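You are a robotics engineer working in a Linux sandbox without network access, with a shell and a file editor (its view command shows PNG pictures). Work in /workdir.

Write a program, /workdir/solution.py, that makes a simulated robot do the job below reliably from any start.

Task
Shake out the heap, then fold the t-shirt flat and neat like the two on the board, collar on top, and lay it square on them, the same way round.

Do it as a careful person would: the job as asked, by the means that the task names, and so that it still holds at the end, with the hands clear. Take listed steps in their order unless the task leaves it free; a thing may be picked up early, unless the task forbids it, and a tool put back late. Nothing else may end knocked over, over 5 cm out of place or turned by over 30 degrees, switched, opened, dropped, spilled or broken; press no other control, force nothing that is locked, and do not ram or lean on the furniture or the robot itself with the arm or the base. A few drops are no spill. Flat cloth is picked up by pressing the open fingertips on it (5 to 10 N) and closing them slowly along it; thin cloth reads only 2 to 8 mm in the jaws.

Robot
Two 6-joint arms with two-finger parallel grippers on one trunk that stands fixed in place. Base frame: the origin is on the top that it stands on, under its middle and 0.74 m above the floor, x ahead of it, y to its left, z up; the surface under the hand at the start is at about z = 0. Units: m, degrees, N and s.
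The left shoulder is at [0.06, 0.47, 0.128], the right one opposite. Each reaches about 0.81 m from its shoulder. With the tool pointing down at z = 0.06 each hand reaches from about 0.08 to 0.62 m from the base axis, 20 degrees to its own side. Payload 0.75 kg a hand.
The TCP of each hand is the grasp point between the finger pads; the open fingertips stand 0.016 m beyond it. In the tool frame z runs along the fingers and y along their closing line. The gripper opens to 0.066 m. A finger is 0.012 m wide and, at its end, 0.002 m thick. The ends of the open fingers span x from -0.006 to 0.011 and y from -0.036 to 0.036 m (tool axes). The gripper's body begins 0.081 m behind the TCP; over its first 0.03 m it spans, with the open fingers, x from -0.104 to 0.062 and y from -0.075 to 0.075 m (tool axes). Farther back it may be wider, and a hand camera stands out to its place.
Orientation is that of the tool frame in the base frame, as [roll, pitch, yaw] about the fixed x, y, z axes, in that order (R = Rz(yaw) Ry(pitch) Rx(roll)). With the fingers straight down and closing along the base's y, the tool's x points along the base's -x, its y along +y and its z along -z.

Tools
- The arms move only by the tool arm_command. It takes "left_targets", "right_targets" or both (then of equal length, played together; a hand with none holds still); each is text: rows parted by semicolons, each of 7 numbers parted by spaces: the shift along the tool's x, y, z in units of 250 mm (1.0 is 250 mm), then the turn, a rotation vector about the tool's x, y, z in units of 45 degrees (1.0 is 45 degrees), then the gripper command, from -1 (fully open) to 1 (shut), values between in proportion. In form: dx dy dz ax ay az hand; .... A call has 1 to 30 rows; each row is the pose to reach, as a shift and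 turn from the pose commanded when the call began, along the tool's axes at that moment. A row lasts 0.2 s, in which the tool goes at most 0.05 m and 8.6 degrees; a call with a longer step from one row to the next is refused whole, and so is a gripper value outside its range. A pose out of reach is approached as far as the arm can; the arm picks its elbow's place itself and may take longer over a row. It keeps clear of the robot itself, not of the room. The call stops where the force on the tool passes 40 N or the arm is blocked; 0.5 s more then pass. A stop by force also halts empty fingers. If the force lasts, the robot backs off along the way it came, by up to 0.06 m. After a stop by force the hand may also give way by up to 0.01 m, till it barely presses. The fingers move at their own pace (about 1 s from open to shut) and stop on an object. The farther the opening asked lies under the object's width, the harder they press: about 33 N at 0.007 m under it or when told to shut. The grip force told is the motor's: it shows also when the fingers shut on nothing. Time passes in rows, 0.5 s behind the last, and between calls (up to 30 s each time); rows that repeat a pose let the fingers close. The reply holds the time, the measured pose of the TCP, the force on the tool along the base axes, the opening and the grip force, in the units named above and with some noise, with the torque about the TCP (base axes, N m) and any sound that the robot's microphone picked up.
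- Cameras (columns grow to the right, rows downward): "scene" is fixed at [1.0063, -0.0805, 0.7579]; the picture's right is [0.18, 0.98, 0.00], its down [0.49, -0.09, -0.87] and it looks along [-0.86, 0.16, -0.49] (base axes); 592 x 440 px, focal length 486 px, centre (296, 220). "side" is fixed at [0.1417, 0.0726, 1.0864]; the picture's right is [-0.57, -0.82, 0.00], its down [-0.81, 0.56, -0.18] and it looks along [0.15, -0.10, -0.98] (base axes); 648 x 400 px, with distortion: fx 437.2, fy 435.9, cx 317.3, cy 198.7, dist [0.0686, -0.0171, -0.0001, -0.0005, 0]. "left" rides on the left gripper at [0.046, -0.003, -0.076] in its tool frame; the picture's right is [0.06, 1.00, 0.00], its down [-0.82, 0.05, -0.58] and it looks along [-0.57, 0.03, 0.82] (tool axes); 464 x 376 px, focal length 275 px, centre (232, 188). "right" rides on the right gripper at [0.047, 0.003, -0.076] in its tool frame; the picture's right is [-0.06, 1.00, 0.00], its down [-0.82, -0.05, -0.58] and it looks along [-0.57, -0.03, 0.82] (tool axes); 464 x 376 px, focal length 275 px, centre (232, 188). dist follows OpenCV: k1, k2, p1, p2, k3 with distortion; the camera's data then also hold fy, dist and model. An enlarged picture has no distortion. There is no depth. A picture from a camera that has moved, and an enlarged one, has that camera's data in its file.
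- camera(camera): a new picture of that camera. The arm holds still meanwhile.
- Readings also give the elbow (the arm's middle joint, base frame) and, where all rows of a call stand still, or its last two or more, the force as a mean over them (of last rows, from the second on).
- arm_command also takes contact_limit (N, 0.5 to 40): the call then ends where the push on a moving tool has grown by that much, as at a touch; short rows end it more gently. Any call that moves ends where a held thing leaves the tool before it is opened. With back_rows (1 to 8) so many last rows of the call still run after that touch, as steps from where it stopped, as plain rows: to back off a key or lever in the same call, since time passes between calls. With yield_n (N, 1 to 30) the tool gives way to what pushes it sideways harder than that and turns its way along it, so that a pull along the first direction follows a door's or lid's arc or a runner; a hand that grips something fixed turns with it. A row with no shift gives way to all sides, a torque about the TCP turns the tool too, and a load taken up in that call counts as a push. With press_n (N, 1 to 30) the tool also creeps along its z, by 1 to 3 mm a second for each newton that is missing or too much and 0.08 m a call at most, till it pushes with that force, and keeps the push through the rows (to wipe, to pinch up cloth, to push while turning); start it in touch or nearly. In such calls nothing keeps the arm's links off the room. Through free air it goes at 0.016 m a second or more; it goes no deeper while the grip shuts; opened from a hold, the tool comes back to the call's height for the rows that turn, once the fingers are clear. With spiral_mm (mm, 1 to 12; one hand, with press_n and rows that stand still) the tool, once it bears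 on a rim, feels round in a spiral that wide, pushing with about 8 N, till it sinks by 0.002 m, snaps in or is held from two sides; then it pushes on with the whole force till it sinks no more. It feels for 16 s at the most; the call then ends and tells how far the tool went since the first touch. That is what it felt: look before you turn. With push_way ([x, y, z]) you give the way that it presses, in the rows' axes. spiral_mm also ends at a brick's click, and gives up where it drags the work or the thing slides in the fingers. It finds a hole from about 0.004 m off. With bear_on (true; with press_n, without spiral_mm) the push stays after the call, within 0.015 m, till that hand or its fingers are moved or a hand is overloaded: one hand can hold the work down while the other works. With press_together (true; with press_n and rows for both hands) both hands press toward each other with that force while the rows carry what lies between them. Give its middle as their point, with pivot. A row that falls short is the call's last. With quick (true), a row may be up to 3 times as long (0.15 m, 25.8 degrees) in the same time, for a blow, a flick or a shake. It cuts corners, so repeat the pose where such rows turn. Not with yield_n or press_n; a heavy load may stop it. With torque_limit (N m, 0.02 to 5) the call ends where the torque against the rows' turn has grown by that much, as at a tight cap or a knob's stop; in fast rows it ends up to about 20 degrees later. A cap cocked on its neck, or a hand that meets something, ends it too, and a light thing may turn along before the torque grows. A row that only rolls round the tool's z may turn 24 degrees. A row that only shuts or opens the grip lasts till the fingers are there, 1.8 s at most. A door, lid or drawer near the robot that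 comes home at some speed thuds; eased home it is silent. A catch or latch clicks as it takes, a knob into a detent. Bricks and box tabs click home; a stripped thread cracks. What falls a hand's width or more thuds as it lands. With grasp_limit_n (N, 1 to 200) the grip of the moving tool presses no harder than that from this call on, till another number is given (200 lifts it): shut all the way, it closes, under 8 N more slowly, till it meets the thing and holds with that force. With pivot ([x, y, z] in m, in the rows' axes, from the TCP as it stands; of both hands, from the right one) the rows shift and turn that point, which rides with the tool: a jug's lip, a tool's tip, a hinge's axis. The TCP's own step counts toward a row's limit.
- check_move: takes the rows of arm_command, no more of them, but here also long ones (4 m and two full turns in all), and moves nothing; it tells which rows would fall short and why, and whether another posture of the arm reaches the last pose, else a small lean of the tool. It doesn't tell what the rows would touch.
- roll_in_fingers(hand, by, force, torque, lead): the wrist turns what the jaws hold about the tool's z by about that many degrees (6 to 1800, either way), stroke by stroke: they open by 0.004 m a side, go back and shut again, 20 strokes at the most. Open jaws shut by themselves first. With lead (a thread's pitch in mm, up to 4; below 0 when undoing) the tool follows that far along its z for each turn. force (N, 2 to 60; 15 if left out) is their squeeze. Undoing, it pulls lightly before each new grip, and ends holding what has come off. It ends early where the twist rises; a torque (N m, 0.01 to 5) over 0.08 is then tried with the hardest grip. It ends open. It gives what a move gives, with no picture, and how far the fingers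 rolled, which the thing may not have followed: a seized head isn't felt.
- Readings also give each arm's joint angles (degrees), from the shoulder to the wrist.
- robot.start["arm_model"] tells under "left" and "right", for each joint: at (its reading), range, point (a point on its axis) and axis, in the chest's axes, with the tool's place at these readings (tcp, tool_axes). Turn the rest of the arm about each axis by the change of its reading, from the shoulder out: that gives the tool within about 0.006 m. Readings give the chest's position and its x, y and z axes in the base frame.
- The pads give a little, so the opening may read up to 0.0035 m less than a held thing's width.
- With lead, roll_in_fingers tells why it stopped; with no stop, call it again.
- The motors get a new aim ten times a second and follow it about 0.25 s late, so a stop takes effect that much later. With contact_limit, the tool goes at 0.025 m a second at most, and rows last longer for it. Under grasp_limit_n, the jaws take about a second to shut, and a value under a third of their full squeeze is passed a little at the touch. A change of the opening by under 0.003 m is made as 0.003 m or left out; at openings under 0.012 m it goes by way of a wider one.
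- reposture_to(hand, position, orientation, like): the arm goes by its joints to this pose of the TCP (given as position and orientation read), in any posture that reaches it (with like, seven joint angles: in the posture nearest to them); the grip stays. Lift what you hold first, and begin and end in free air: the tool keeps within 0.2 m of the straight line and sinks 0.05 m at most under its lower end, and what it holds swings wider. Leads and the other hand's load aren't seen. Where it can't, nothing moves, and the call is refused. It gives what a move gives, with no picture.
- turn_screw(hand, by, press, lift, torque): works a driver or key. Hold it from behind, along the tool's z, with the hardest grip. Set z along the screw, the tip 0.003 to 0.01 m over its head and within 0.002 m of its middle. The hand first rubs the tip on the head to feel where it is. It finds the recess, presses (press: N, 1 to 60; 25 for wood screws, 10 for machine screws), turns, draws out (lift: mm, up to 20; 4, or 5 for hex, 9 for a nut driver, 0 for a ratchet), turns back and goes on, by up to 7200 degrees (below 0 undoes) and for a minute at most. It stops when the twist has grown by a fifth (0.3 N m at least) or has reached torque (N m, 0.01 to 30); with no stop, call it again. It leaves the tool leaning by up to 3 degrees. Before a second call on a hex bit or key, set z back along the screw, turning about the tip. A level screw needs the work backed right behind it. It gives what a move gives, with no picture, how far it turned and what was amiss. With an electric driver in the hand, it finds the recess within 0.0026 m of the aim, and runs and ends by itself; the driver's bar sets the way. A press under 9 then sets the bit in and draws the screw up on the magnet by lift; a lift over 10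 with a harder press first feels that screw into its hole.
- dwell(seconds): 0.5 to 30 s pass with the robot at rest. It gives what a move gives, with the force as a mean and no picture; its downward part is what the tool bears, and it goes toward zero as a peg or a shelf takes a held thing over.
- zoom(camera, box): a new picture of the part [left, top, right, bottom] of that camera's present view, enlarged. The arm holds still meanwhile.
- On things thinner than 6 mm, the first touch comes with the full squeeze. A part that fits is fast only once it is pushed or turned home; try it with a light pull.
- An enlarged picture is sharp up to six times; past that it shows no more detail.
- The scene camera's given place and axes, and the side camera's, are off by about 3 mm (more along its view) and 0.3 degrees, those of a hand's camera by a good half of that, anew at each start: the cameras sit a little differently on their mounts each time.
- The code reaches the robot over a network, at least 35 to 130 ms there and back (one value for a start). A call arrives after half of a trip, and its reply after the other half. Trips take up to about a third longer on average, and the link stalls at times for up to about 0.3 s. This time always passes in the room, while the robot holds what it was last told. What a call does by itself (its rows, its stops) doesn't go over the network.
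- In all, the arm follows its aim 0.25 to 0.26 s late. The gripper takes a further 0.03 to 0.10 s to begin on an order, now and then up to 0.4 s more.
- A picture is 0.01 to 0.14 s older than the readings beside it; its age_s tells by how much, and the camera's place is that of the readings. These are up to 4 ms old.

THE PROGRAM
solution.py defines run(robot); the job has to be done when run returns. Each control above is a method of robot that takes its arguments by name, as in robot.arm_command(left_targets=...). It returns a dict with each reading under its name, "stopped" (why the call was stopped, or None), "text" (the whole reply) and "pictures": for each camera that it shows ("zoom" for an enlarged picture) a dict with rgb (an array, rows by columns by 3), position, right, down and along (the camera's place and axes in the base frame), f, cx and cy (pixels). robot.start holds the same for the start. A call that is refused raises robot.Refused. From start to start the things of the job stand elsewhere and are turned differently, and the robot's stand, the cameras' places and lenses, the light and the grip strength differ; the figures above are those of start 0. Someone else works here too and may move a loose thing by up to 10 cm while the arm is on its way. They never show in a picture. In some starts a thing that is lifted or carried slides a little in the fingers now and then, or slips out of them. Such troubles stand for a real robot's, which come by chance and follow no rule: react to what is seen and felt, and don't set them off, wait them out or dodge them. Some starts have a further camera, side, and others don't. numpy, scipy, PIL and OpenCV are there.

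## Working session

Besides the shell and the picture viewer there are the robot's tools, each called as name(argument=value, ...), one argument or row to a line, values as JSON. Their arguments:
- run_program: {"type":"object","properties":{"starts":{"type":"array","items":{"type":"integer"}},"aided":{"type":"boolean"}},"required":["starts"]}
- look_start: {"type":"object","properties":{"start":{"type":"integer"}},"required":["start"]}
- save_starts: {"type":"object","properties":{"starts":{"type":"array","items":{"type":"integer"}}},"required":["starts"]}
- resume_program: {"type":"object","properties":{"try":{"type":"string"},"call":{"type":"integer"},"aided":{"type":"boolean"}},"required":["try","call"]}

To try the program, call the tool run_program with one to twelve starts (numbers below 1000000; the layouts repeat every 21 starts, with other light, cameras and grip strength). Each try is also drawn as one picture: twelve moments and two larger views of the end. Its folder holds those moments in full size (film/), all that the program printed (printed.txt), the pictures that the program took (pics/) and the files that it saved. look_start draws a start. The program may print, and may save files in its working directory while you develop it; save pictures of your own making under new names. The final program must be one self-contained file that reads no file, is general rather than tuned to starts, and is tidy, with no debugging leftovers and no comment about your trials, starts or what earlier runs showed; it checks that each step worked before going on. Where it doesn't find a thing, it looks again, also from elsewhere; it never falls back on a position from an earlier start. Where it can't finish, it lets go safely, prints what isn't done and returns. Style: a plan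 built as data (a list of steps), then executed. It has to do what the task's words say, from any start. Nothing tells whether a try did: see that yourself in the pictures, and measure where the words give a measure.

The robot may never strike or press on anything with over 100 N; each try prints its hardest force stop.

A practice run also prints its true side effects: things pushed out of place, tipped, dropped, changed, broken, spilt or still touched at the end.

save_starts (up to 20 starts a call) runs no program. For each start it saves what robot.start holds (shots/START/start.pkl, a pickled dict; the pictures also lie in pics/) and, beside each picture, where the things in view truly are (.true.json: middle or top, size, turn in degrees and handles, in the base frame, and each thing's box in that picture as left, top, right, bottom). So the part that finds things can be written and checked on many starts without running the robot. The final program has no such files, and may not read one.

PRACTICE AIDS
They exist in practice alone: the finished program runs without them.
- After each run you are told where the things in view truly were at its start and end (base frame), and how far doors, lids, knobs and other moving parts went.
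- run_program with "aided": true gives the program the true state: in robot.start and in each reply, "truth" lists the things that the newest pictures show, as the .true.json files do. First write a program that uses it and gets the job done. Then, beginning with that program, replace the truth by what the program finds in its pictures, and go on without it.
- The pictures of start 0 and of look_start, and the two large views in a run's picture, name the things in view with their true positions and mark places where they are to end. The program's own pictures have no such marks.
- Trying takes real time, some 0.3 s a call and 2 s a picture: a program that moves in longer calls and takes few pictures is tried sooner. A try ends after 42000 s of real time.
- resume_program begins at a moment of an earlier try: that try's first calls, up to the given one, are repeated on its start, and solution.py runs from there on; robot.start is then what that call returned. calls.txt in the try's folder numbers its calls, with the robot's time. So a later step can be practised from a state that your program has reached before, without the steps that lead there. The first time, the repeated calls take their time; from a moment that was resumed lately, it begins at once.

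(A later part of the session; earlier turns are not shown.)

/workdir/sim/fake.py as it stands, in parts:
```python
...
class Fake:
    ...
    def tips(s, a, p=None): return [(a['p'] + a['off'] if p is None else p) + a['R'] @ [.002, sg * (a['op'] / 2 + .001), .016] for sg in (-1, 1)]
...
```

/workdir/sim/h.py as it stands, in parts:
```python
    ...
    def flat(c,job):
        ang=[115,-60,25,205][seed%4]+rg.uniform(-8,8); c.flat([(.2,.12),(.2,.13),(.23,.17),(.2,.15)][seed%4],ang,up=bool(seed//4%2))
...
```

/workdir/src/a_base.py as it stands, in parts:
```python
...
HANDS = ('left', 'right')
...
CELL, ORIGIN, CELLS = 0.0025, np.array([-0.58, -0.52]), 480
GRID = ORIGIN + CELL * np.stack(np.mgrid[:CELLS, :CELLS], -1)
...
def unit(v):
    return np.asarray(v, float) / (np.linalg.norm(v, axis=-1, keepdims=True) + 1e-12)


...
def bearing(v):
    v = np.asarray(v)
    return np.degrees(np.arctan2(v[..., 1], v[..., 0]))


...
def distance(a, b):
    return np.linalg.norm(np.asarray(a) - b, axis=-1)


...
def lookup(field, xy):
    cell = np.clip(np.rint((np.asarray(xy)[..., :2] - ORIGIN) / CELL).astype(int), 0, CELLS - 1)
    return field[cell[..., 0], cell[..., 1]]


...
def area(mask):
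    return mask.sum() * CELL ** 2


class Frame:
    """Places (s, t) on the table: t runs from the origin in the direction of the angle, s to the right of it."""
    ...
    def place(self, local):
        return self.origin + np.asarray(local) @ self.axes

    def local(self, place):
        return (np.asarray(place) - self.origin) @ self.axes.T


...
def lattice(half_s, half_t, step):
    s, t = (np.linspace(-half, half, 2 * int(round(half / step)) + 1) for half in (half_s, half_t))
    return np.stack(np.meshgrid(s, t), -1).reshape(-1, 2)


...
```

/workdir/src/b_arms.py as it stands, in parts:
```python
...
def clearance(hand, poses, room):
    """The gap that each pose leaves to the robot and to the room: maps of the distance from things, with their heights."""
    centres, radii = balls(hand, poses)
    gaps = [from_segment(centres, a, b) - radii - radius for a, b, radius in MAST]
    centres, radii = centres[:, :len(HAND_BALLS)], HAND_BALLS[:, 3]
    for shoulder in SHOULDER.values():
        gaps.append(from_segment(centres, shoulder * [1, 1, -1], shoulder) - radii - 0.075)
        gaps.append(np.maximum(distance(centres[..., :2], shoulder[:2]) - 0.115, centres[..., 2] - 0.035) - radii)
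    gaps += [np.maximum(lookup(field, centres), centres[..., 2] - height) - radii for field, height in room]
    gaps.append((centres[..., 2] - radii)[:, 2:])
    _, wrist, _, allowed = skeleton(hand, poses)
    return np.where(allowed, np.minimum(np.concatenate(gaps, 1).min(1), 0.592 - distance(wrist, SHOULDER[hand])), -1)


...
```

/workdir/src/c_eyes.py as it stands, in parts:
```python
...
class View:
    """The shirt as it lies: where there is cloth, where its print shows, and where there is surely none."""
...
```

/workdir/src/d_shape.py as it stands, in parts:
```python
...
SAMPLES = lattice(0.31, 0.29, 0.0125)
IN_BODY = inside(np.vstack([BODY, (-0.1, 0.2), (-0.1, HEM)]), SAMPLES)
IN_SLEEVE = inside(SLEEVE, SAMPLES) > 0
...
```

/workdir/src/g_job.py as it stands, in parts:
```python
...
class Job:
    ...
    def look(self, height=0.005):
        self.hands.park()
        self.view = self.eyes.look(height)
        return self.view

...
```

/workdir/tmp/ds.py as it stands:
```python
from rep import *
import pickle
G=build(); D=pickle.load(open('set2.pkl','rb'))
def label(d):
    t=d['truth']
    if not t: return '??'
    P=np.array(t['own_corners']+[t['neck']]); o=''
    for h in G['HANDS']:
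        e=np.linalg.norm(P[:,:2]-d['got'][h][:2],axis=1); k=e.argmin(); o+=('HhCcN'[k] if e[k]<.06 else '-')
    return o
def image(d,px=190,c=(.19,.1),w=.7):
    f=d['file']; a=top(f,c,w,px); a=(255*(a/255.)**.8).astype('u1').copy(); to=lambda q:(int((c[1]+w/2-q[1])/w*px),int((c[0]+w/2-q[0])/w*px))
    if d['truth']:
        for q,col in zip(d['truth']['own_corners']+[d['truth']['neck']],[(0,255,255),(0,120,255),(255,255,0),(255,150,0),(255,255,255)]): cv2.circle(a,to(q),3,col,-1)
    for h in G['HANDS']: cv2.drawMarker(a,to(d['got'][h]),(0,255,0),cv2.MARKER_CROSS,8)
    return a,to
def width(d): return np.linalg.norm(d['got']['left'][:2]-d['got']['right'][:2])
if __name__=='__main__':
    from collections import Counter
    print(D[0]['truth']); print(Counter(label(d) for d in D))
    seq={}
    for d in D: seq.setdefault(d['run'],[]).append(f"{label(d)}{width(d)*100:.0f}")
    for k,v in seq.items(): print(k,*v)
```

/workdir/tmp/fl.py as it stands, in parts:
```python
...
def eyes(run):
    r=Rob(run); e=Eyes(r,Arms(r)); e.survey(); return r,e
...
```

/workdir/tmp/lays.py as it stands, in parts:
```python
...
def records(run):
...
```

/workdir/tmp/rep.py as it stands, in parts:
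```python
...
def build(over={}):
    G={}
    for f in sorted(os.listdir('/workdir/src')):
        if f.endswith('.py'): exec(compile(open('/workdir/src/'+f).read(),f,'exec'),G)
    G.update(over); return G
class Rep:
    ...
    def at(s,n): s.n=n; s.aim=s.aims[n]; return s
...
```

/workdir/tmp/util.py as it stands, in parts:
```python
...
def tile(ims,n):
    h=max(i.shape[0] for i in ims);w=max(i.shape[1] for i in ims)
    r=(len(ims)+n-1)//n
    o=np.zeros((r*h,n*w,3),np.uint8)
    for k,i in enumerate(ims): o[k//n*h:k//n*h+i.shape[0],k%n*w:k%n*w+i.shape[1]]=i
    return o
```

```bash
cd /workdir/tmp; cat > dv.py <<'E'
from ds import *
def cls(d):
    l=label(d)
    if l in('Cc','cC'): return 'C'
    if l in('HC','hc'): return 'D'
    if l in('CH','ch'): return 'Dm'
    if l in('Hc','hC'): return 'S'
    if l in('Ch','cH'): return 'Sm'
    if l in('Hh','hH'): return 'H'
    if l in('HN','hN'): return 'N'
    if l in('NH','Nh'): return 'Nm'
    return l
if __name__=='__main__':
    ims=[]
    for k in sys.argv[1:]:
        for i,d in enumerate(D):
            if cls(d)==k or (k=='rest' and cls(d) not in 'C D Dm S Sm H N Nm'.split()):
                a,to=image(d,int(os.environ.get('PX',170))); cv2.putText(a,f"{i} {label(d)}{width(d)*100:.0f}",(2,12),0,.42,(0,255,255),1); ims.append(a)
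    cv2.imwrite('o.png',tile(ims,int(os.environ.get('N',11)))[...,::-1]); print(len(ims))
E
python dv.py C D Dm
```

```text
48
```

View /workdir/tmp/o.png

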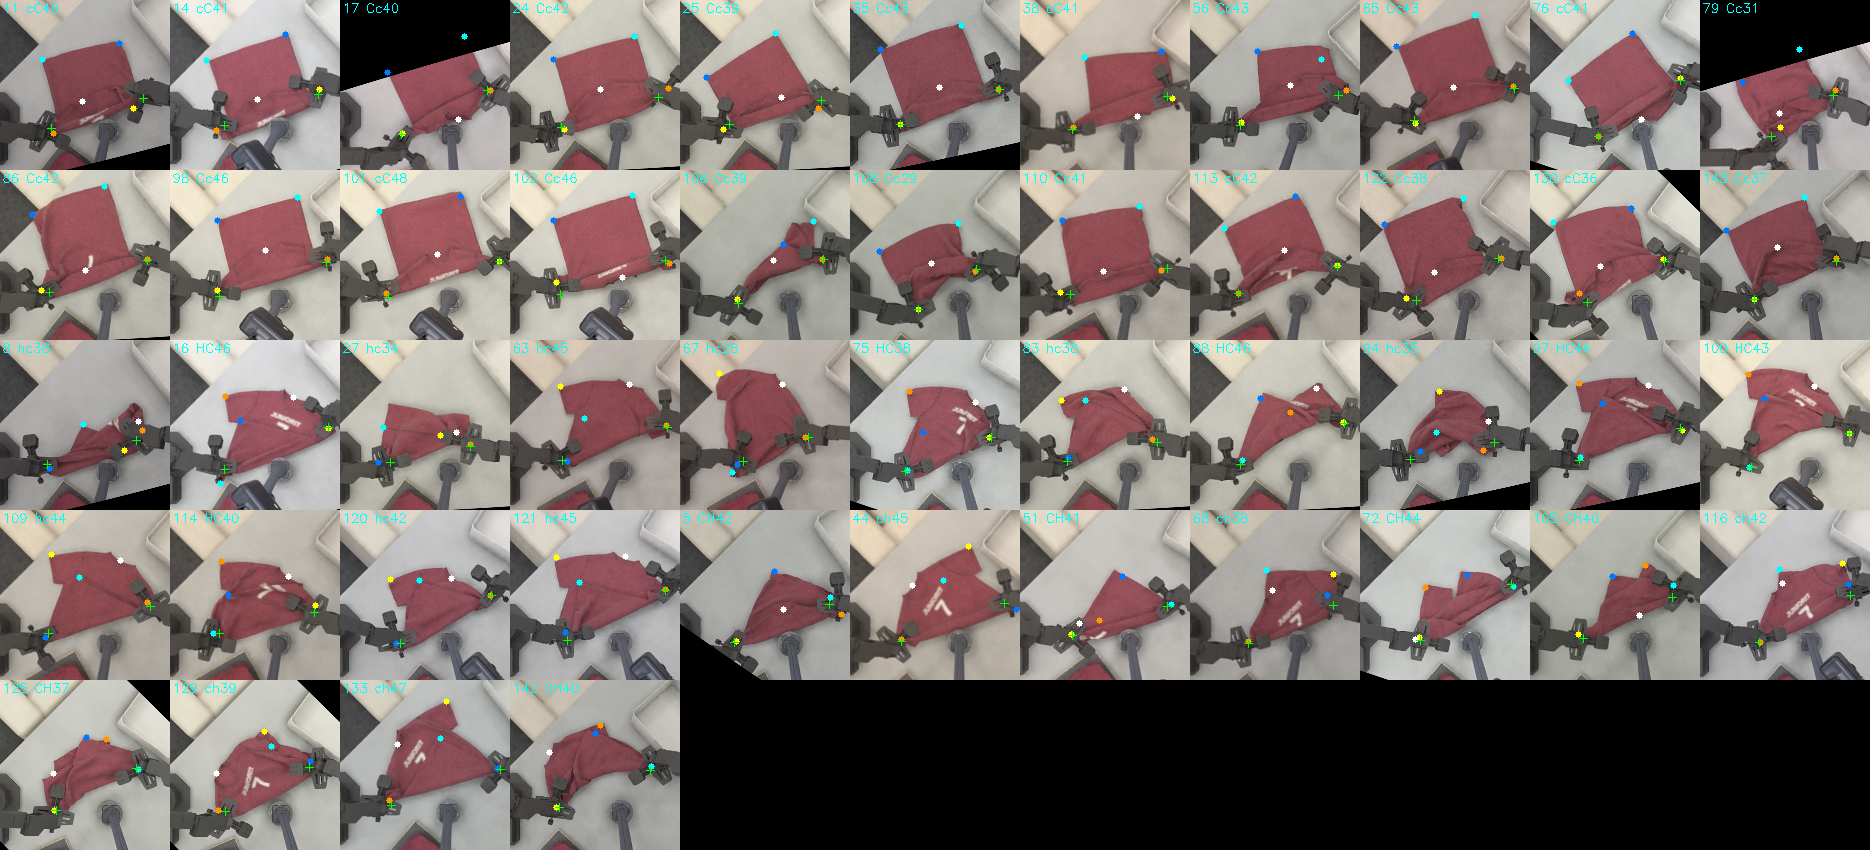

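```bash
cd /workdir/tmp; PX=155 N=12 python dv.py S Sm H N Nm rest
```

```text
96
```

View /workdir/tmp/o.png

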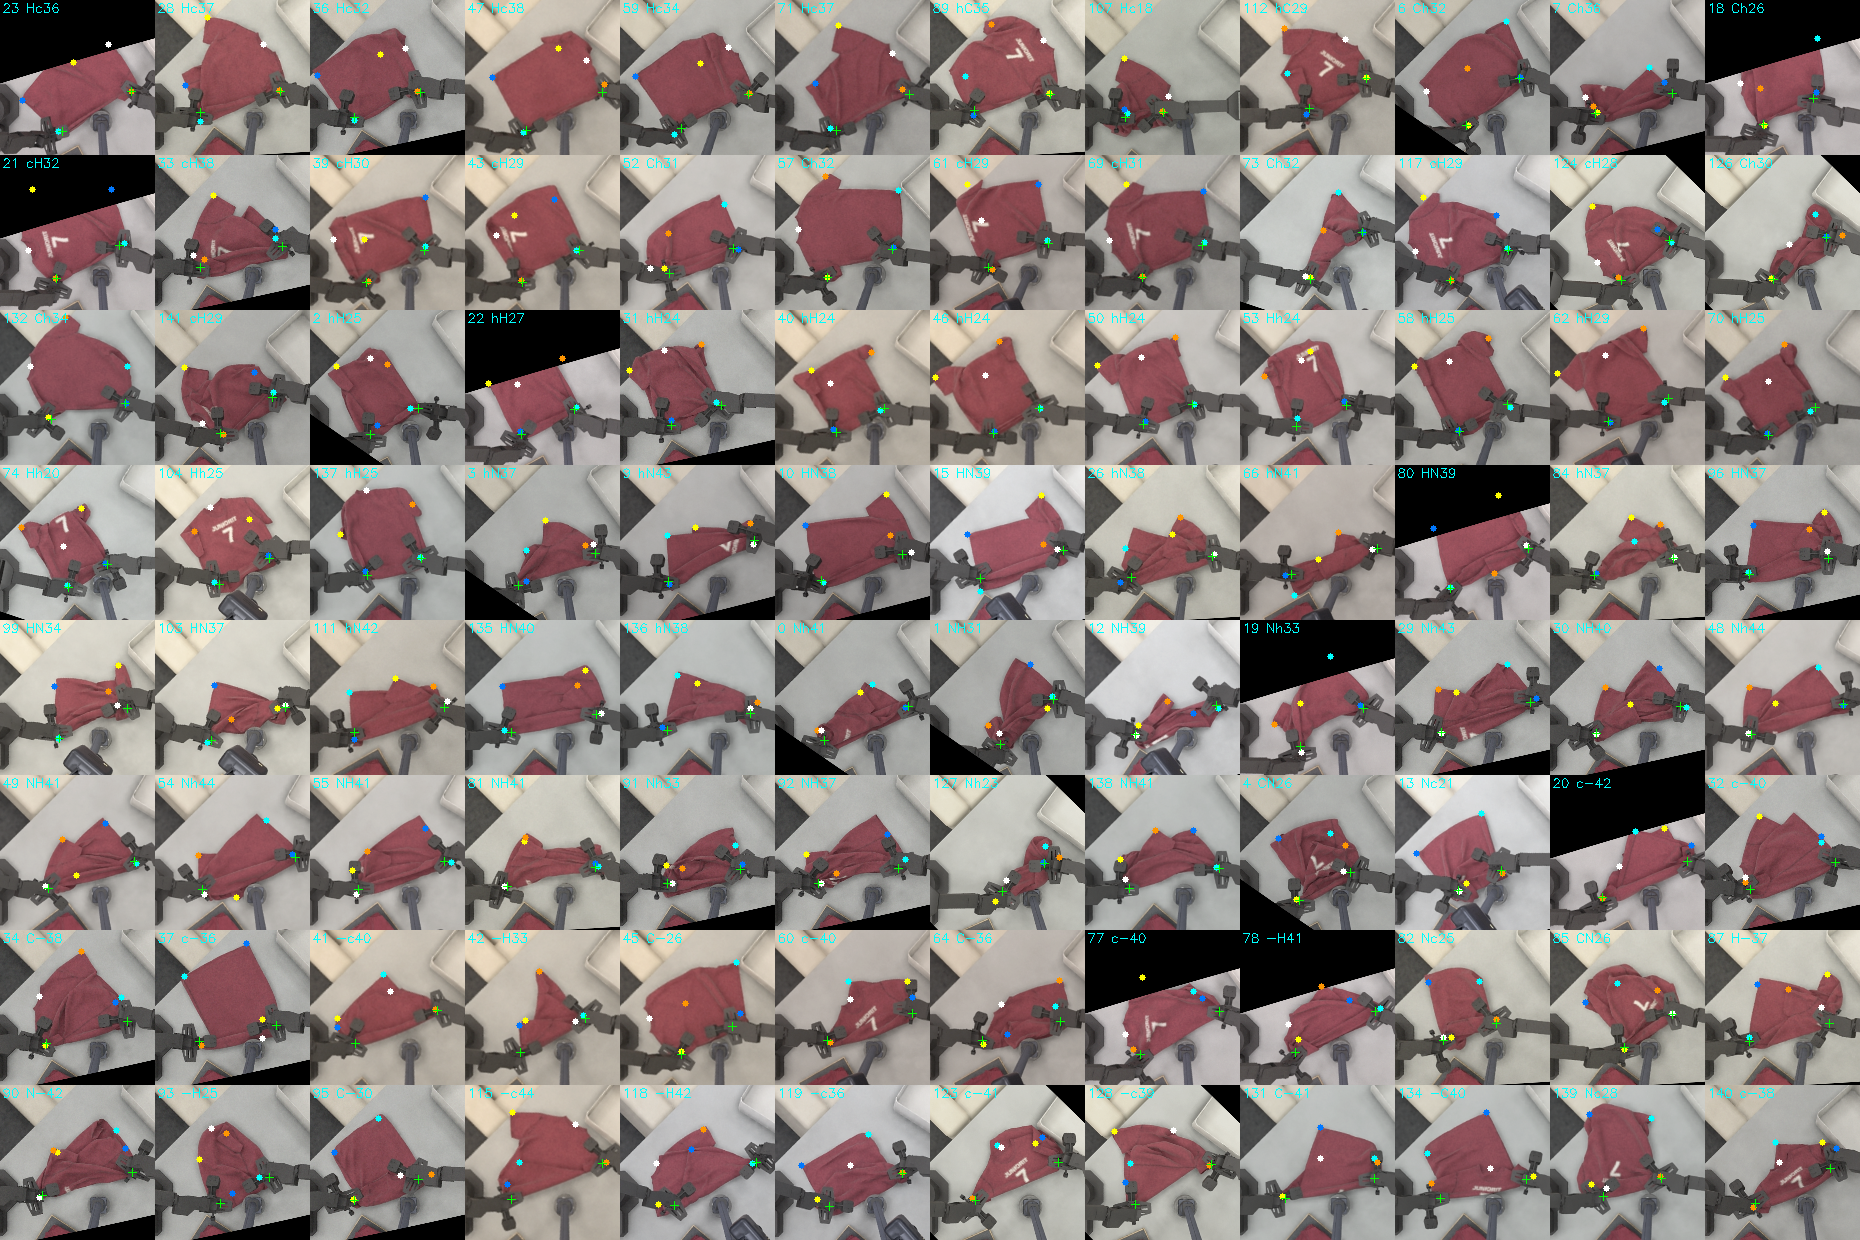

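```bash
cd /workdir/tmp; PX=200 N=9 NOFIT=1 python lays.py 016 ready 21 22 23 25 26 27 28 29 31 33 36 39
```

```text
37
```

View /workdir/tmp/o.png

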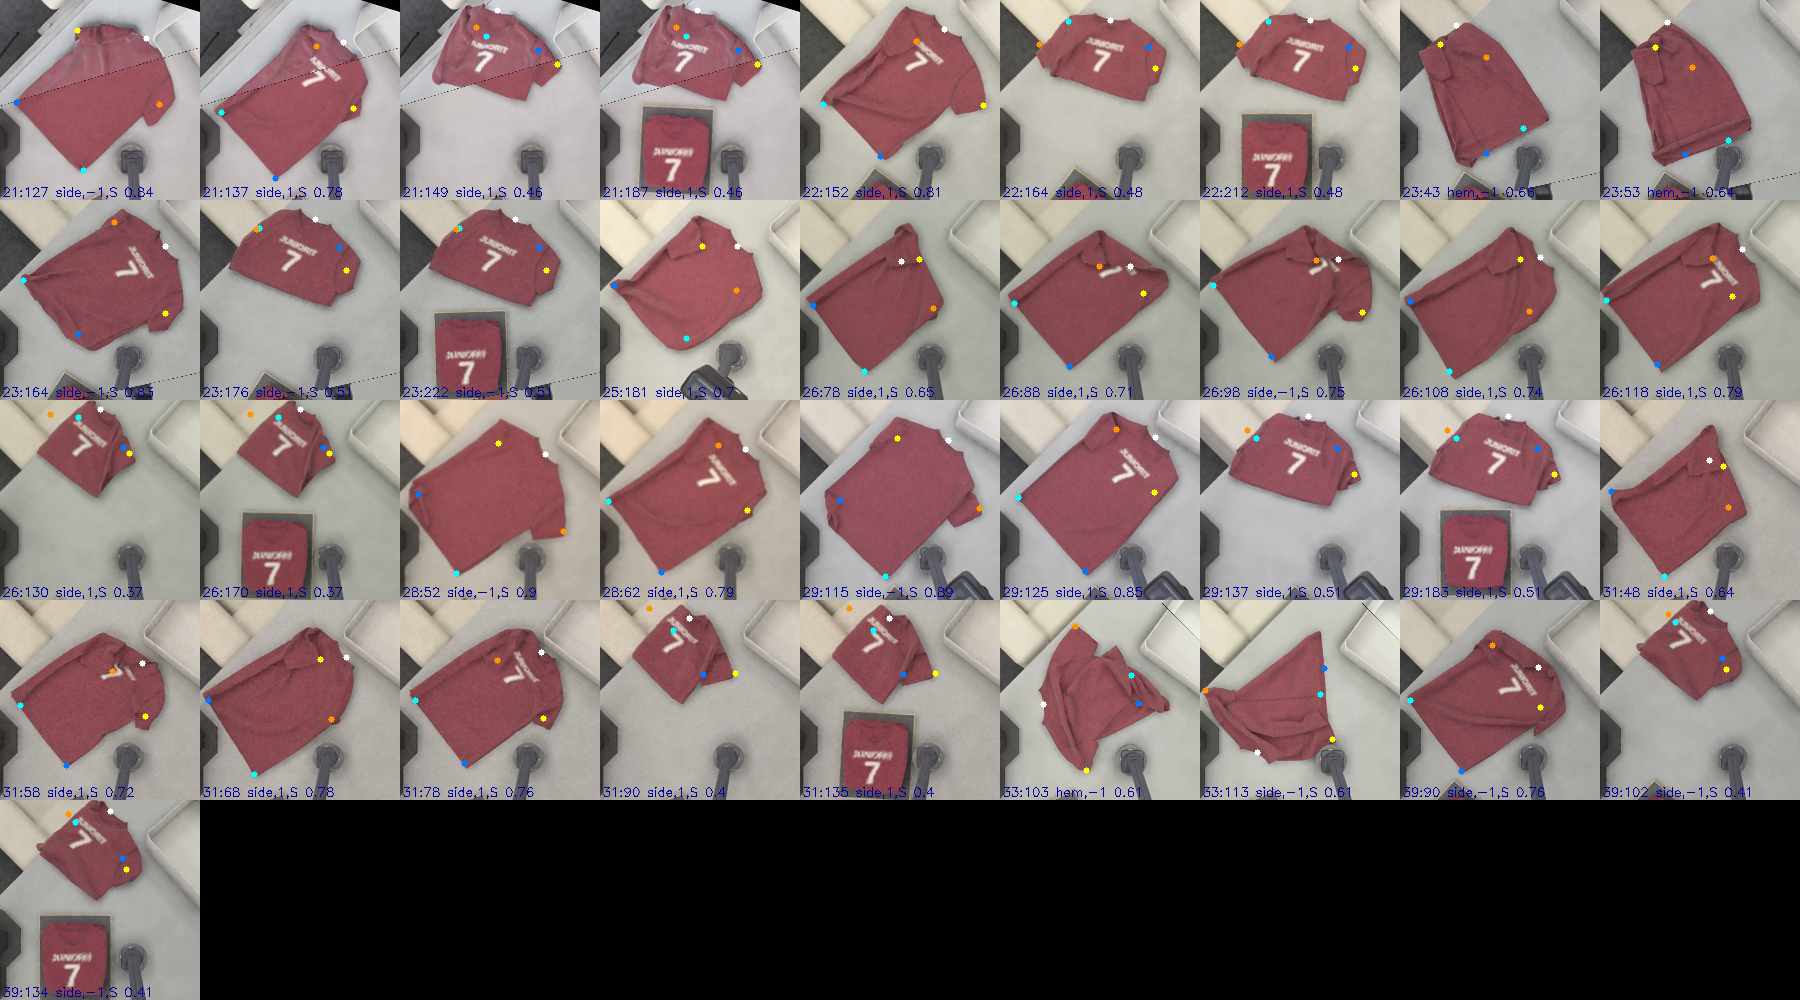

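```bash
cd /workdir/tmp; cat > cl.py <<'E'
from dv import *
globals().update({k:G[k] for k in 'GRID CELL Frame bearing distance unit lookup lattice SAMPLES IN_BODY IN_SLEEVE tips View depth_in HANDS'.split()})
PAT=SAMPLES[(IN_BODY>0)|IN_SLEEVE]
NAMES=dict(H=(.154,-.206),C=(.245,.12),K=(.205,.06),N=(.054,.2),S=(.15,.168),W=(.154,-.11),M=(.07,-.206))
CORN=np.array([(-.168,-.22),(.168,-.22),(-.265,.135),(.265,.135)])
def trailed(P,A,B,w,k,mix):
    L=distance(A,B); e=unit(B-A); u=(P-A)@e-L/2; v=abs((P-A)@(e[1],-e[0]))
    x=u*(1+k*(w/L-1))
    y=np.sqrt(np.maximum(np.minimum(distance(P,A)**2-(x+w/2)**2,distance(P,B)**2-(x-w/2)**2),0))
    return np.column_stack([x,v+mix*(y-v)])
Q=lattice(.36,.25,.0125)+(0,.28); 
def classify(d,names='HCKNSWM',ks=(0,.5,1),mixes=(.5,1),sh=(0,-.02),prior={}):
    l,r=(d['got'][h][:2] for h in HANDS); w=distance(l,r); F=Frame((l+r)/2,bearing(r-l)+90)
    cloth,bare=lookup(d['cloth'],F.place(Q)),lookup(d['bare'],F.place(Q)); out=[]
    shape=(41,59); 
    for a in names:
        for b in names:
            for side in (1,-1):
                A=np.array(NAMES[a]); B=np.array(NAMES[b])*(side,1); L=distance(A,B)
                if L<w-.03 or L>w+.2: continue
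                best=(-9,)
                for k in ks:
                  for m in mixes:
                    for s in sh:
                        T=trailed(PAT,A,B,w,k,m)+(0,s); ij=np.rint((T-Q[0])/(Q[1,0]-Q[0,0],.0125)).astype(int); ok=(ij>=0).all(1)&(ij<shape[::-1]).all(1)
                        M=np.zeros(shape,'u1'); M[ij[ok,1],ij[ok,0]]=1; M=cv2.morphologyEx(M,cv2.MORPH_CLOSE,np.ones((2,2),'u1'),anchor=(0,0)) if 0 else ndimage.binary_closing(M,np.ones((2,2)))|(M>0); M=M.ravel()
                        iou=(M&cloth).sum()/(cloth.sum()+(M&bare).sum())
                        if iou>best[0]: best=(iou,k,m,s)
                out.append((best[0]-prior.get(a,0)-prior.get(b,0),a+('x' if side<0 else '=')+b,F.place(trailed(CORN,A,B,w,*best[1:3])+(0,best[3])),best[1:],F.place(trailed(PAT,A,B,w,*best[1:3])+(0,best[3]))))
    return sorted(out,key=lambda o:-o[0])
from scipy import ndimage
if __name__=='__main__':
    by={}
    for i,d in enumerate(D):
        o=classify(d,prior=dict(S=.02,W=.03,M=.03,K=.01)); by.setdefault(cls(d) if cls(d) in 'C D Dm S Sm H N Nm'.split() else 'rest',[]).append(f"{i}{label(d) if '-' in label(d) or cls(d) not in 'C D Dm S Sm H N Nm'.split() else ''}:{o[0][1]}{o[0][0]*100:.0f}")
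    for k,v in by.items(): print(k,*v)
E
time python cl.py
```

```text
Nm 0:SxH52 1:CxW69 12:HxS22 19:M=N85 29:NxM76 30:CxW73 48:NxM78 49:MxN78 54:MxN76 55:MxN80 81:WxS65 91:MxN67 92:MxN76 127:SxW17 138:NxM81
H 2:S=H83 22:S=H83 31:S=H82 40:S=H81 46:SxC80 50:K=H82 53:C=H85 58:HxH84 62:WxH82 70:N=W80 74:W=N81 104:H=S86 137:C=H87
N 3:HxS67 9:WxS63 10:H=N84 15:M=N83 26:NxM75 66:NxH23 80:H=N89 84:CxW64 96:HxN84 99:HxN79 103:SxH67 111:NxM66 135:M=N82 136:NxM76
rest 4CN:H=N78 13Nc:W=N80 20c-:CxW71 32c-:KxK80 34C-:KxM83 37c-:CxS81 41-c:NxH79 42-H:CxW62 45C-:H=S83 60c-:HxN74 64C-:HxN65 77c-:NxM80 78-H:SxH73 82Nc:N=H80 85CN:KxN79 87H-:HxN87 90N-:CxW83 93-H:S=H79 95C-:KxS82 115-c:MxC87 118-H:KxH79 119-c:NxH84 123c-:CxW83 128-c:MxC84 131C-:CxW78 134-C:KxC90 139Nc:NxC85 140c-:HxN61
Dm 5:HxS65 44:CxW81 51:HxS60 68:SxW72 72:SxH57 105:HxN54 116:HxN73 125:MxN75 129:HxN81 133:CxH89 142:SxH80
Sm 6:H=S83 7:NxH45 18:H=N81 21:C=H85 33:NxM80 39:H=N82 43:C=H86 52:KxW82 57:C=H89 61:C=H88 69:C=H88 73:HxN54 117:K=H84 124:S=M82 126:HxN33 132:C=H87 141:N=M78
D 8:HxN34 16:HxC87 27:NxM74 63:HxC88 67:S=H84 75:HxK82 83:KxK82 88:HxN75 94:CxW80 97:HxC90 100:HxC79 109:HxC89 114:WxC79 120:KxK73 121:HxC86
C 11:KxK82 14:KxK90 17:HxN78 24:KxK84 25:KxC84 35:CxC89 38:HxN77 56:HxK74 65:CxC93 76:KxK83 79:N=H87 86:SxC90 98:CxC83 101:CxC92 102:CxC91 106:HxN51 108:N=H82 110:CxC82 113:CxC85 122:SxC85 130:SxC87 143:CxC84
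S 23:M=S83 28:M=C79 36:S=H88 47:H=S87 59:H=C86 71:M=S84 89:H=C87 107:WxN79 112:S=H81
real	0m14.594s
user	0m14.653s
sys	0m0.104s
```

```bash
cd /workdir/tmp; cat > po.py <<'E'
from cl import *
import itertools
from collections import Counter
P=dict(H=(.154,-.206),C=(.245,.12),K=(.205,.06),N=(.054,.2),S=(.15,.168),W=(.154,-.11),M=(.07,-.206))
def value(a,b):
    (ka,sa),(kb,sb)=sorted((a,b)); k=(ka+kb).replace('K','C'); k=''.join(sorted(k)); x=sa!=sb
    return {('HH',1):1,('CC',1):.7,('CH',0):.6,('CH',1):.45,('HN',0):.4,('HN',1):.4,('HS',0):.6,('CS',1):.6,('HS',1):.4,('CM',0):.4,('CM',1):.4,('CW',1):.35}.get((k,x),.15)
def V(d):
    v=View.__new__(View); v.cloth,v.bare,v.marks,v.table=d['cloth'],d['bare'],d['marks'],d['table']; v.middle=GRID[v.cloth].mean(0); return v
def hyps(d,names,ks,mixes,sh):
    l,r=(d['got'][h][:2] for h in HANDS); w=distance(l,r); F=Frame((l+r)/2,bearing(r-l)+90)
    cloth,bare=lookup(d['cloth'],F.place(Q)),lookup(d['bare'],F.place(Q)); out=[]; shape=(41,59)
    keys=[(k,s) for k in 'HCKNS' for s in(1,-1)]; KP=np.array([np.array(P[k])*(s,1) for k,s in keys])
    for a,b,side in itertools.product(names,names,(1,-1)):
        A=np.array(P[a]); B=np.array(P[b])*(side,1); L=distance(A,B)
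        if L<w-.03 or L>w+.2: continue
        best=(-9,)
        for k,m,s in itertools.product(ks,mixes,sh):
            T=trailed(PAT,A,B,w,k,m)+(0,s); ij=np.rint((T-Q[0])/(Q[1,0]-Q[0,0],.0125)).astype(int); ok=(ij>=0).all(1)&(ij<shape[::-1]).all(1)
            M=np.zeros(shape,bool); M[ij[ok,1],ij[ok,0]]=1; M=(ndimage.binary_closing(M,np.ones((2,2)))|M).ravel()
            best=max(best,((M&cloth).sum()/(cloth.sum()+(M&bare).sum()),k,m,s))
        out.append(dict(score=best[0],a=a,b=b,held={'left':(a,1),'right':(b,side)},keys=keys,at=F.place(trailed(KP,A,B,w,*best[1:3])+(0,best[3]))))
    return out,F
def truelab(d,p):
    T=np.array(d['truth']['own_corners']+[d['truth']['neck']])[:,:2]; e=distance(T,p)+[0,0,0,0,.02]; k=e.argmin()
    return [('H',1),('H',-1),('C',-1),('C',1),('N',1)][k] if e[k]<.07 else ('?',0)
def actions(d,F):
    T=[t for t in tips(V(d)) if F.local(t.place)[1]>.08 and min(distance(t.grip,d['got'][h][:2]) for h in HANDS)>.1]
    A=[{h:t} for h in HANDS for t in T if distance(t.grip,d['got'][G['other'](h)][:2])>.15]
    A+=[dict(left=a,right=b) for a in T for b in T if F.local(b.place)[0]-F.local(a.place)[0]>.15]
    return A
def choose(d,H,F,A,tau,prior,sig,far,unk):
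    w=np.exp((np.array([h['score']-prior.get(h['a'],0)-prior.get(h['b'],0) for h in H]+[unk]))/tau); w/=w.sum(); best=(-9,None)
    for act in A:
        ev=0; hem=0
        for h,wi in zip(H,w):
            if wi<.01: continue
            hold=dict(h['held']); conf=1
            for hand,t in act.items():
                e=distance(h['at'],t.grip)+[0,0,0,0,.02,.02,.03,.03,.03,.03]; hold[hand]=h['keys'][e.argmin()]; conf*=np.exp(-(e.min()/sig)**2/2)
            v=value(*hold.values()); ev+=wi*conf*(v-.15); hem+=wi*conf*(v==1)
        ev+=far*np.mean([t.boldness*.5+F.local(t.place)[1] for t in act.values()])-.05*len(act)
        if ev>best[0]: best=(ev,act,hem)
    return best
def evaluate(C,verbose=False,**kw):
    by={}; tot=[]
    for i,(d,(H,F,A)) in enumerate(zip(D,C)):
        if not A or cls(d)=='H': continue
        ev,act,hem=choose(d,H,F,A,**kw); hold={h:truelab(d,act[h].grip if h in act else d['got'][h][:2]) for h in HANDS}; v=value(*hold.values()); tot.append(v)
        by.setdefault(cls(d) if cls(d) in 'C D Dm S Sm H N Nm'.split() else 'rest',[]).append((v,f"{i}:{hold['left'][0]}{'x' if hold['left'][1]!=hold['right'][1] else '='}{hold['right'][0]}"+('!' if hem>.4 else '')))
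    if verbose:
        for k,v in by.items(): print(k,f'{np.mean([x[0] for x in v]):.2f}',*[x[1] for x in v])
    return np.mean(tot)
def prep(*a):
    C=[]
    for d in D:
        H,F=hyps(d,*a); C.append((H,F,actions(d,F)))
    return C
if __name__=='__main__':
    C=prep('HCKNSWM',(0,.5,1),(.5,1),(0,-.02)); kw=dict(tau=.03,prior=dict(S=.03,W=.04,M=.04,K=.01),sig=.08,far=.2,unk=.6)
    print(evaluate(C,True,**kw))
    print('oracle',np.mean([max(value(*[truelab(d,a[h].grip if h in a else d['got'][h][:2]) for h in HANDS]) for a in c[2]) for d,c in zip(D,C) if c[2] and cls(d)!='H']))
E
time python po.py
```

```text
Nm 0.47 0:HxH 1:?xH 12:C=H 19:C=H 29:C=H 30:NxH 48:C=H 49:NxH 54:N=H 55:NxH 81:C=H 91:Nx? 92:Nx? 127:CxH 138:C=H
N 0.58 3:H=C 9:H=N 10:HxH! 15:HxC 26:?xC 66:C=N 80:HxH! 84:H=C 96:HxH! 99:HxH! 103:HxN 111:H=N 135:H=C 136:H=N
rest 0.57 4:C=H! 13:HxH 20:C=H 32:?=? 34:CxC 37:C=H 41:H=C 42:?xC 45:Cx?! 60:C=H 64:CxC 77:Cx? 78:C=H 82:H=C 85:C=H 87:HxH! 90:Nx? 93:C=H 95:H=C 115:CxC 118:C=H 119:H=C! 123:Hx?! 128:CxC 131:C=H 134:HxH! 139:HxH! 140:C=H
Dm 0.63 5:C=H 44:CxC 51:C=H 68:C=H 72:C=H 105:C=H 116:C=H 125:C=H 129:CxC 133:CxC 142:C=H
Sm 0.58 6:CxN 7:NxH 18:CxN! 21:HxH! 33:CxH 39:Cx? 43:HxH 52:CxH 57:HxH! 61:HxH! 69:CxC 73:CxH 117:CxC 124:CxC 126:CxH 132:CxC 141:CxH
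D 0.60 8:Hx? 16:CxC 27:?xC 63:CxC 67:N=C 75:CxC 83:H=C 88:HxH 94:H=C 97:CxC 100:CxC 109:CxC 114:CxC 120:CxC 121:CxC
C 0.86 11:HxH! 14:HxH! 17:C=H 24:HxH! 25:H=C 35:HxH! 38:C=H! 56:C=H 65:HxH! 76:HxH! 79:H=C! 86:HxH! 98:HxH! 101:HxH! 102:HxH! 106:CxH 108:HxC 110:HxH! 113:HxH! 122:HxH! 130:HxH! 143:HxH!
S 0.64 23:?xC 28:CxC 36:?xC! 47:HxH! 59:HxH! 71:CxC 89:CxC 107:CxC 112:CxC
0.6244274809160306
oracle 0.8709923664122137
real	0m18.481s
user	0m18.173s
sys	0m0.504s
```

```bash
cd /workdir/tmp; cat > hc.py <<'E'
from po import *
def feats(d,t):
    edge=G['outline'](d['cloth']); i=distance(edge,t.place).argmin(); edge=np.roll(edge,-i,0); out=[]
    for e in (edge,edge[::-1]):
        r=distance(e,t.place); L=.03
        for l in np.arange(.05,.4,.01):
            k=np.argmax(r>l)
            if k==0 or G['from_segment'](e[:k],t.place,e[k]).max()>.011: break
            L=l; way=unit(e[k]-t.place)
        out.append((L,way if L>.03 else unit(e[10]-t.place)))
    return sorted(o[0] for o in out),np.degrees(np.arccos(out[0][1]@out[1][1]))
if __name__=='__main__':
    import matplotlib; matplotlib.use('Agg'); import matplotlib.pyplot as plt
    fig,ax=plt.subplots(1,2,figsize=(12,5))
    for d in D:
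        l,r=(d['got'][h][:2] for h in HANDS); F=Frame((l+r)/2,bearing(r-l)+90)
        for t in tips(V(d)):
            if F.local(t.place)[1]>.08 and min(distance(t.grip,d['got'][h][:2]) for h in HANDS)>.1:
                (a,b),ang=feats(d,t); c=dict(H='b',C='r',N='g').get(truelab(d,t.grip)[0],'k'); j=np.random.uniform(-.004,.004,2)
                ax[0].plot(a+j[0],b+j[1],'.',color=c); ax[1].plot(a+j[0],ang,'.',color=c)
    plt.tight_layout(); plt.savefig('o.png',dpi=80)
E
python hc.py
```

```text
Traceback (most recent call last):
  File "/workdir/tmp/hc.py", line 13, in <module>
    import matplotlib; matplotlib.use('Agg'); import matplotlib.pyplot as plt
    ^^^^^^^^^^^^^^^^^
ModuleNotFoundError: No module named 'matplotlib'
```

```bash
cd /workdir/tmp; cat > hc2.py <<'E'
from hc import *
R=[]
for d in D:
    l,r=(d['got'][h][:2] for h in HANDS); F=Frame((l+r)/2,bearing(r-l)+90)
    for t in tips(V(d)):
        if F.local(t.place)[1]>.08 and min(distance(t.grip,d['got'][h][:2]) for h in HANDS)>.1:
            (a,b),ang=feats(d,t); R.append((truelab(d,t.grip)[0],a,b,ang,t.boldness))
for lo,hi in ((0,.065),(.065,.095),(.095,.125),(.125,.155),(.155,.2),(.2,1)):
    print(lo,*[dict(Counter(r[0] for r in R if lo<=r[1]<hi and a<=r[3]<b)) for a,b in((0,75),(75,105),(105,180))])
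E
python hc2.py
```

```text
0 {'C': 4} {'?': 4, 'C': 14} {'C': 13, '?': 25, 'H': 12, 'N': 6}
0.065 {'C': 1} {'N': 1, 'C': 16, '?': 3, 'H': 4} {'N': 6, 'C': 17, 'H': 9, '?': 27}
0.095 {} {'C': 32, 'H': 8} {'C': 7, 'N': 11, '?': 32, 'H': 11}
0.125 {} {'H': 9, '?': 2, 'C': 4, 'N': 1} {'H': 5, '?': 10, 'N': 4, 'C': 1}
0.155 {'C': 1} {'H': 18, '?': 2, 'C': 3} {'N': 2, '?': 2, 'C': 1, 'H': 1}
0.2 {} {'H': 54, '?': 1} {'H': 1}
```

```bash
cd /workdir/tmp
cat > pr.py <<'E'
from rep import *
from lays import records
G=build(); globals().update({k:G[k] for k in 'GRID Frame bearing distance area'.split()})
for s in (21,22,23,26,28,29,31,39):
    R=Rep(G,f'016_start{s}')
    for r in records(R.run):
        if r['up'] and r['kind']!='spread' and r['hands']['l'][2]>.2 and r['open']|(r['kind']=='piece'):
            v=R.at(r['n']-1).eyes.look(); F=Frame(r['o'],r['a']); M=F.local(GRID[v.marks]); T=F.local(np.array(r['truth']['own_corners']+[r['truth']['neck']])[:,:2])
            lo=np.percentile(M[:,1],2); w,e=np.linalg.eigh(np.cov(M[M[:,1]>np.percentile(M[:,1],98)-.04].T))
            hem,top=G['borders'](v,F,1,(-.06,.06))
            print(s,r['n'],f"area {area(v.marks)*1e4:.0f} lo {lo:.3f} hi {np.percentile(M[:,1],98)-lo:.3f} cen {M[:,0].mean():.3f} {M[:,1].mean()-lo:.3f} smid {np.percentile(M[:,0],(2,98)).mean():.3f} wid {np.ptp(np.percentile(M[:,0],(2,98))):.3f} neck {T[4,0]:.3f} {T[4,1]-lo:.3f} hems {np.round(T[:2,1]-lo,3)} edge {np.round(hem-lo,3)} {np.round(top-lo,3)}")
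E
python pr.py
```

```text
21 33 area 30 lo 0.029 hi 0.087 cen -0.001 0.058 smid -0.006 wid 0.103 neck -0.029 0.179 hems [-0.137 -0.177] edge [-0.098 -0.269] [0.174 0.178]
21 137 area 36 lo 0.048 hi 0.101 cen -0.010 0.063 smid -0.010 wid 0.101 neck -0.036 0.186 hems [-0.269 -0.272] edge [-0.277 -0.271] [0.178 0.185]
21 149 area 38 lo -0.006 hi 0.112 cen -0.021 0.063 smid -0.029 wid 0.097 neck -0.077 0.196 hems [0.107 0.172] edge [-0.093 -0.03 ] [0.194 0.209]
21 187 area 39 lo -0.002 hi 0.109 cen -0.016 0.064 smid -0.021 wid 0.102 neck -0.056 0.202 hems [0.111 0.157] edge [-0.082 -0.035] [0.195 0.201]
22 152 area 34 lo 0.041 hi 0.097 cen 0.001 0.063 smid 0.005 wid 0.087 neck -0.014 0.177 hems [-0.279 -0.272] edge [-0.266 -0.267] [0.181 0.189]
22 164 area 38 lo 0.036 hi 0.096 cen 0.001 0.064 smid 0.002 wid 0.107 neck 0.006 0.169 hems [0.137 0.104] edge [-0.053 -0.07 ] [0.176 0.184]
22 212 area 38 lo 0.035 hi 0.096 cen -0.002 0.064 smid -0.001 wid 0.106 neck 0.001 0.169 hems [0.134 0.108] edge [-0.054 -0.069] [0.178 0.184]
23 154 area 20 lo 0.098 hi 0.037 cen -0.009 0.023 smid -0.009 wid 0.102 neck 0.020 0.112 hems [-0.292 -0.024] edge [-0.216 -0.114] [0.118 0.111]
23 164 area 36 lo 0.040 hi 0.095 cen 0.006 0.062 smid 0.009 wid 0.107 neck 0.022 0.181 hems [-0.254 -0.226] edge [-0.265 -0.256] [0.184 0.177]
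23 176 area 39 lo 0.008 hi 0.106 cen -0.007 0.067 smid -0.011 wid 0.107 neck -0.018 0.193 hems [0.058 0.165] edge [-0.089 -0.055] [0.183 0.198]
23 222 area 39 lo 0.013 hi 0.103 cen 0.001 0.067 smid -0.002 wid 0.109 neck -0.001 0.193 hems [0.068 0.157] edge [-0.082 -0.058] [0.195 0.2  ]
26 88 area 16 lo 0.062 hi 0.091 cen 0.016 0.046 smid 0.024 wid 0.069 neck 0.038 0.093 hems [-0.278 -0.276] edge [-0.279 -0.281] [0.114 0.145]
26 98 area 16 lo 0.062 hi 0.075 cen 0.027 0.043 smid 0.035 wid 0.059 neck 0.042 0.098 hems [-0.268 -0.28 ] edge [-0.276 -0.282] [0.11  0.145]
26 118 area 34 lo 0.057 hi 0.094 cen 0.025 0.063 smid 0.025 wid 0.101 neck 0.007 0.178 hems [-0.28  -0.279] edge [-0.28  -0.281] [0.186 0.177]
28 62 area 39 lo 0.044 hi 0.099 cen -0.011 0.065 smid -0.013 wid 0.107 neck -0.023 0.189 hems [-0.281 -0.269] edge [-0.272 -0.271] [0.192 0.189]
28 70 area 38 lo 0.040 hi 0.097 cen -0.010 0.063 smid -0.011 wid 0.105 neck -0.023 0.188 hems [-0.271 -0.259] edge [-0.268 -0.265] [0.189 0.187]
28 82 area 37 lo 0.006 hi 0.108 cen -0.020 0.064 smid -0.029 wid 0.095 neck -0.073 0.176 hems [0.065 0.172] edge [-0.078 -0.047] [0.184 0.201]
28 128 area 38 lo 0.018 hi 0.097 cen 0.002 0.064 smid 0.004 wid 0.101 neck -0.005 0.188 hems [0.103 0.118] edge [-0.056 -0.072] [0.179 0.187]
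29 125 area 38 lo 0.042 hi 0.098 cen 0.020 0.064 smid 0.023 wid 0.107 neck 0.020 0.196 hems [-0.245 -0.291] edge [-0.27  -0.287] [0.192 0.185]
29 137 area 38 lo 0.025 hi 0.101 cen 0.021 0.066 smid 0.018 wid 0.105 neck -0.009 0.188 hems [0.044 0.14 ] edge [-0.097 -0.076] [0.163 0.19 ]
29 183 area 38 lo 0.031 hi 0.098 cen 0.019 0.065 smid 0.020 wid 0.105 neck 0.012 0.190 hems [0.072 0.118] edge [-0.081 -0.081] [0.174 0.188]
31 38 area 15 lo 0.059 hi 0.057 cen 0.018 0.033 smid 0.019 wid 0.042 neck 0.047 0.067 hems [-0.232 -0.263] edge [-0.26  -0.263] [0.117 0.132]
31 58 area 17 lo 0.057 hi 0.083 cen 0.015 0.047 smid 0.025 wid 0.068 neck 0.040 0.133 hems [-0.273 -0.27 ] edge [-0.278 -0.277] [0.122 0.167]
31 78 area 28 lo 0.056 hi 0.087 cen 0.012 0.057 smid 0.013 wid 0.106 neck 0.007 0.151 hems [-0.277 -0.273] edge [-0.28 -0.28] [0.169 0.17 ]
39 80 area 23 lo 0.062 hi 0.053 cen 0.006 0.034 smid 0.009 wid 0.090 neck 0.033 0.094 hems [-0.261 -0.275] edge [-0.271 -0.271] [0.113 0.145]
39 90 area 36 lo 0.041 hi 0.093 cen 0.031 0.062 smid 0.034 wid 0.108 neck 0.034 0.147 hems [-0.253 -0.264] edge [-0.262 -0.263] [0.155 0.187]
39 102 area 32 lo 0.034 hi 0.090 cen -0.014 0.057 smid -0.005 wid 0.085 neck 0.001 0.171 hems [0.071 0.069] edge [-0.084 -0.093] [0.169 0.172]
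39 134 area 33 lo 0.031 hi 0.090 cen -0.018 0.057 smid -0.009 wid 0.085 neck 0.001 0.169 hems [0.072 0.062] edge [-0.084 -0.097] [0.17  0.168]
```

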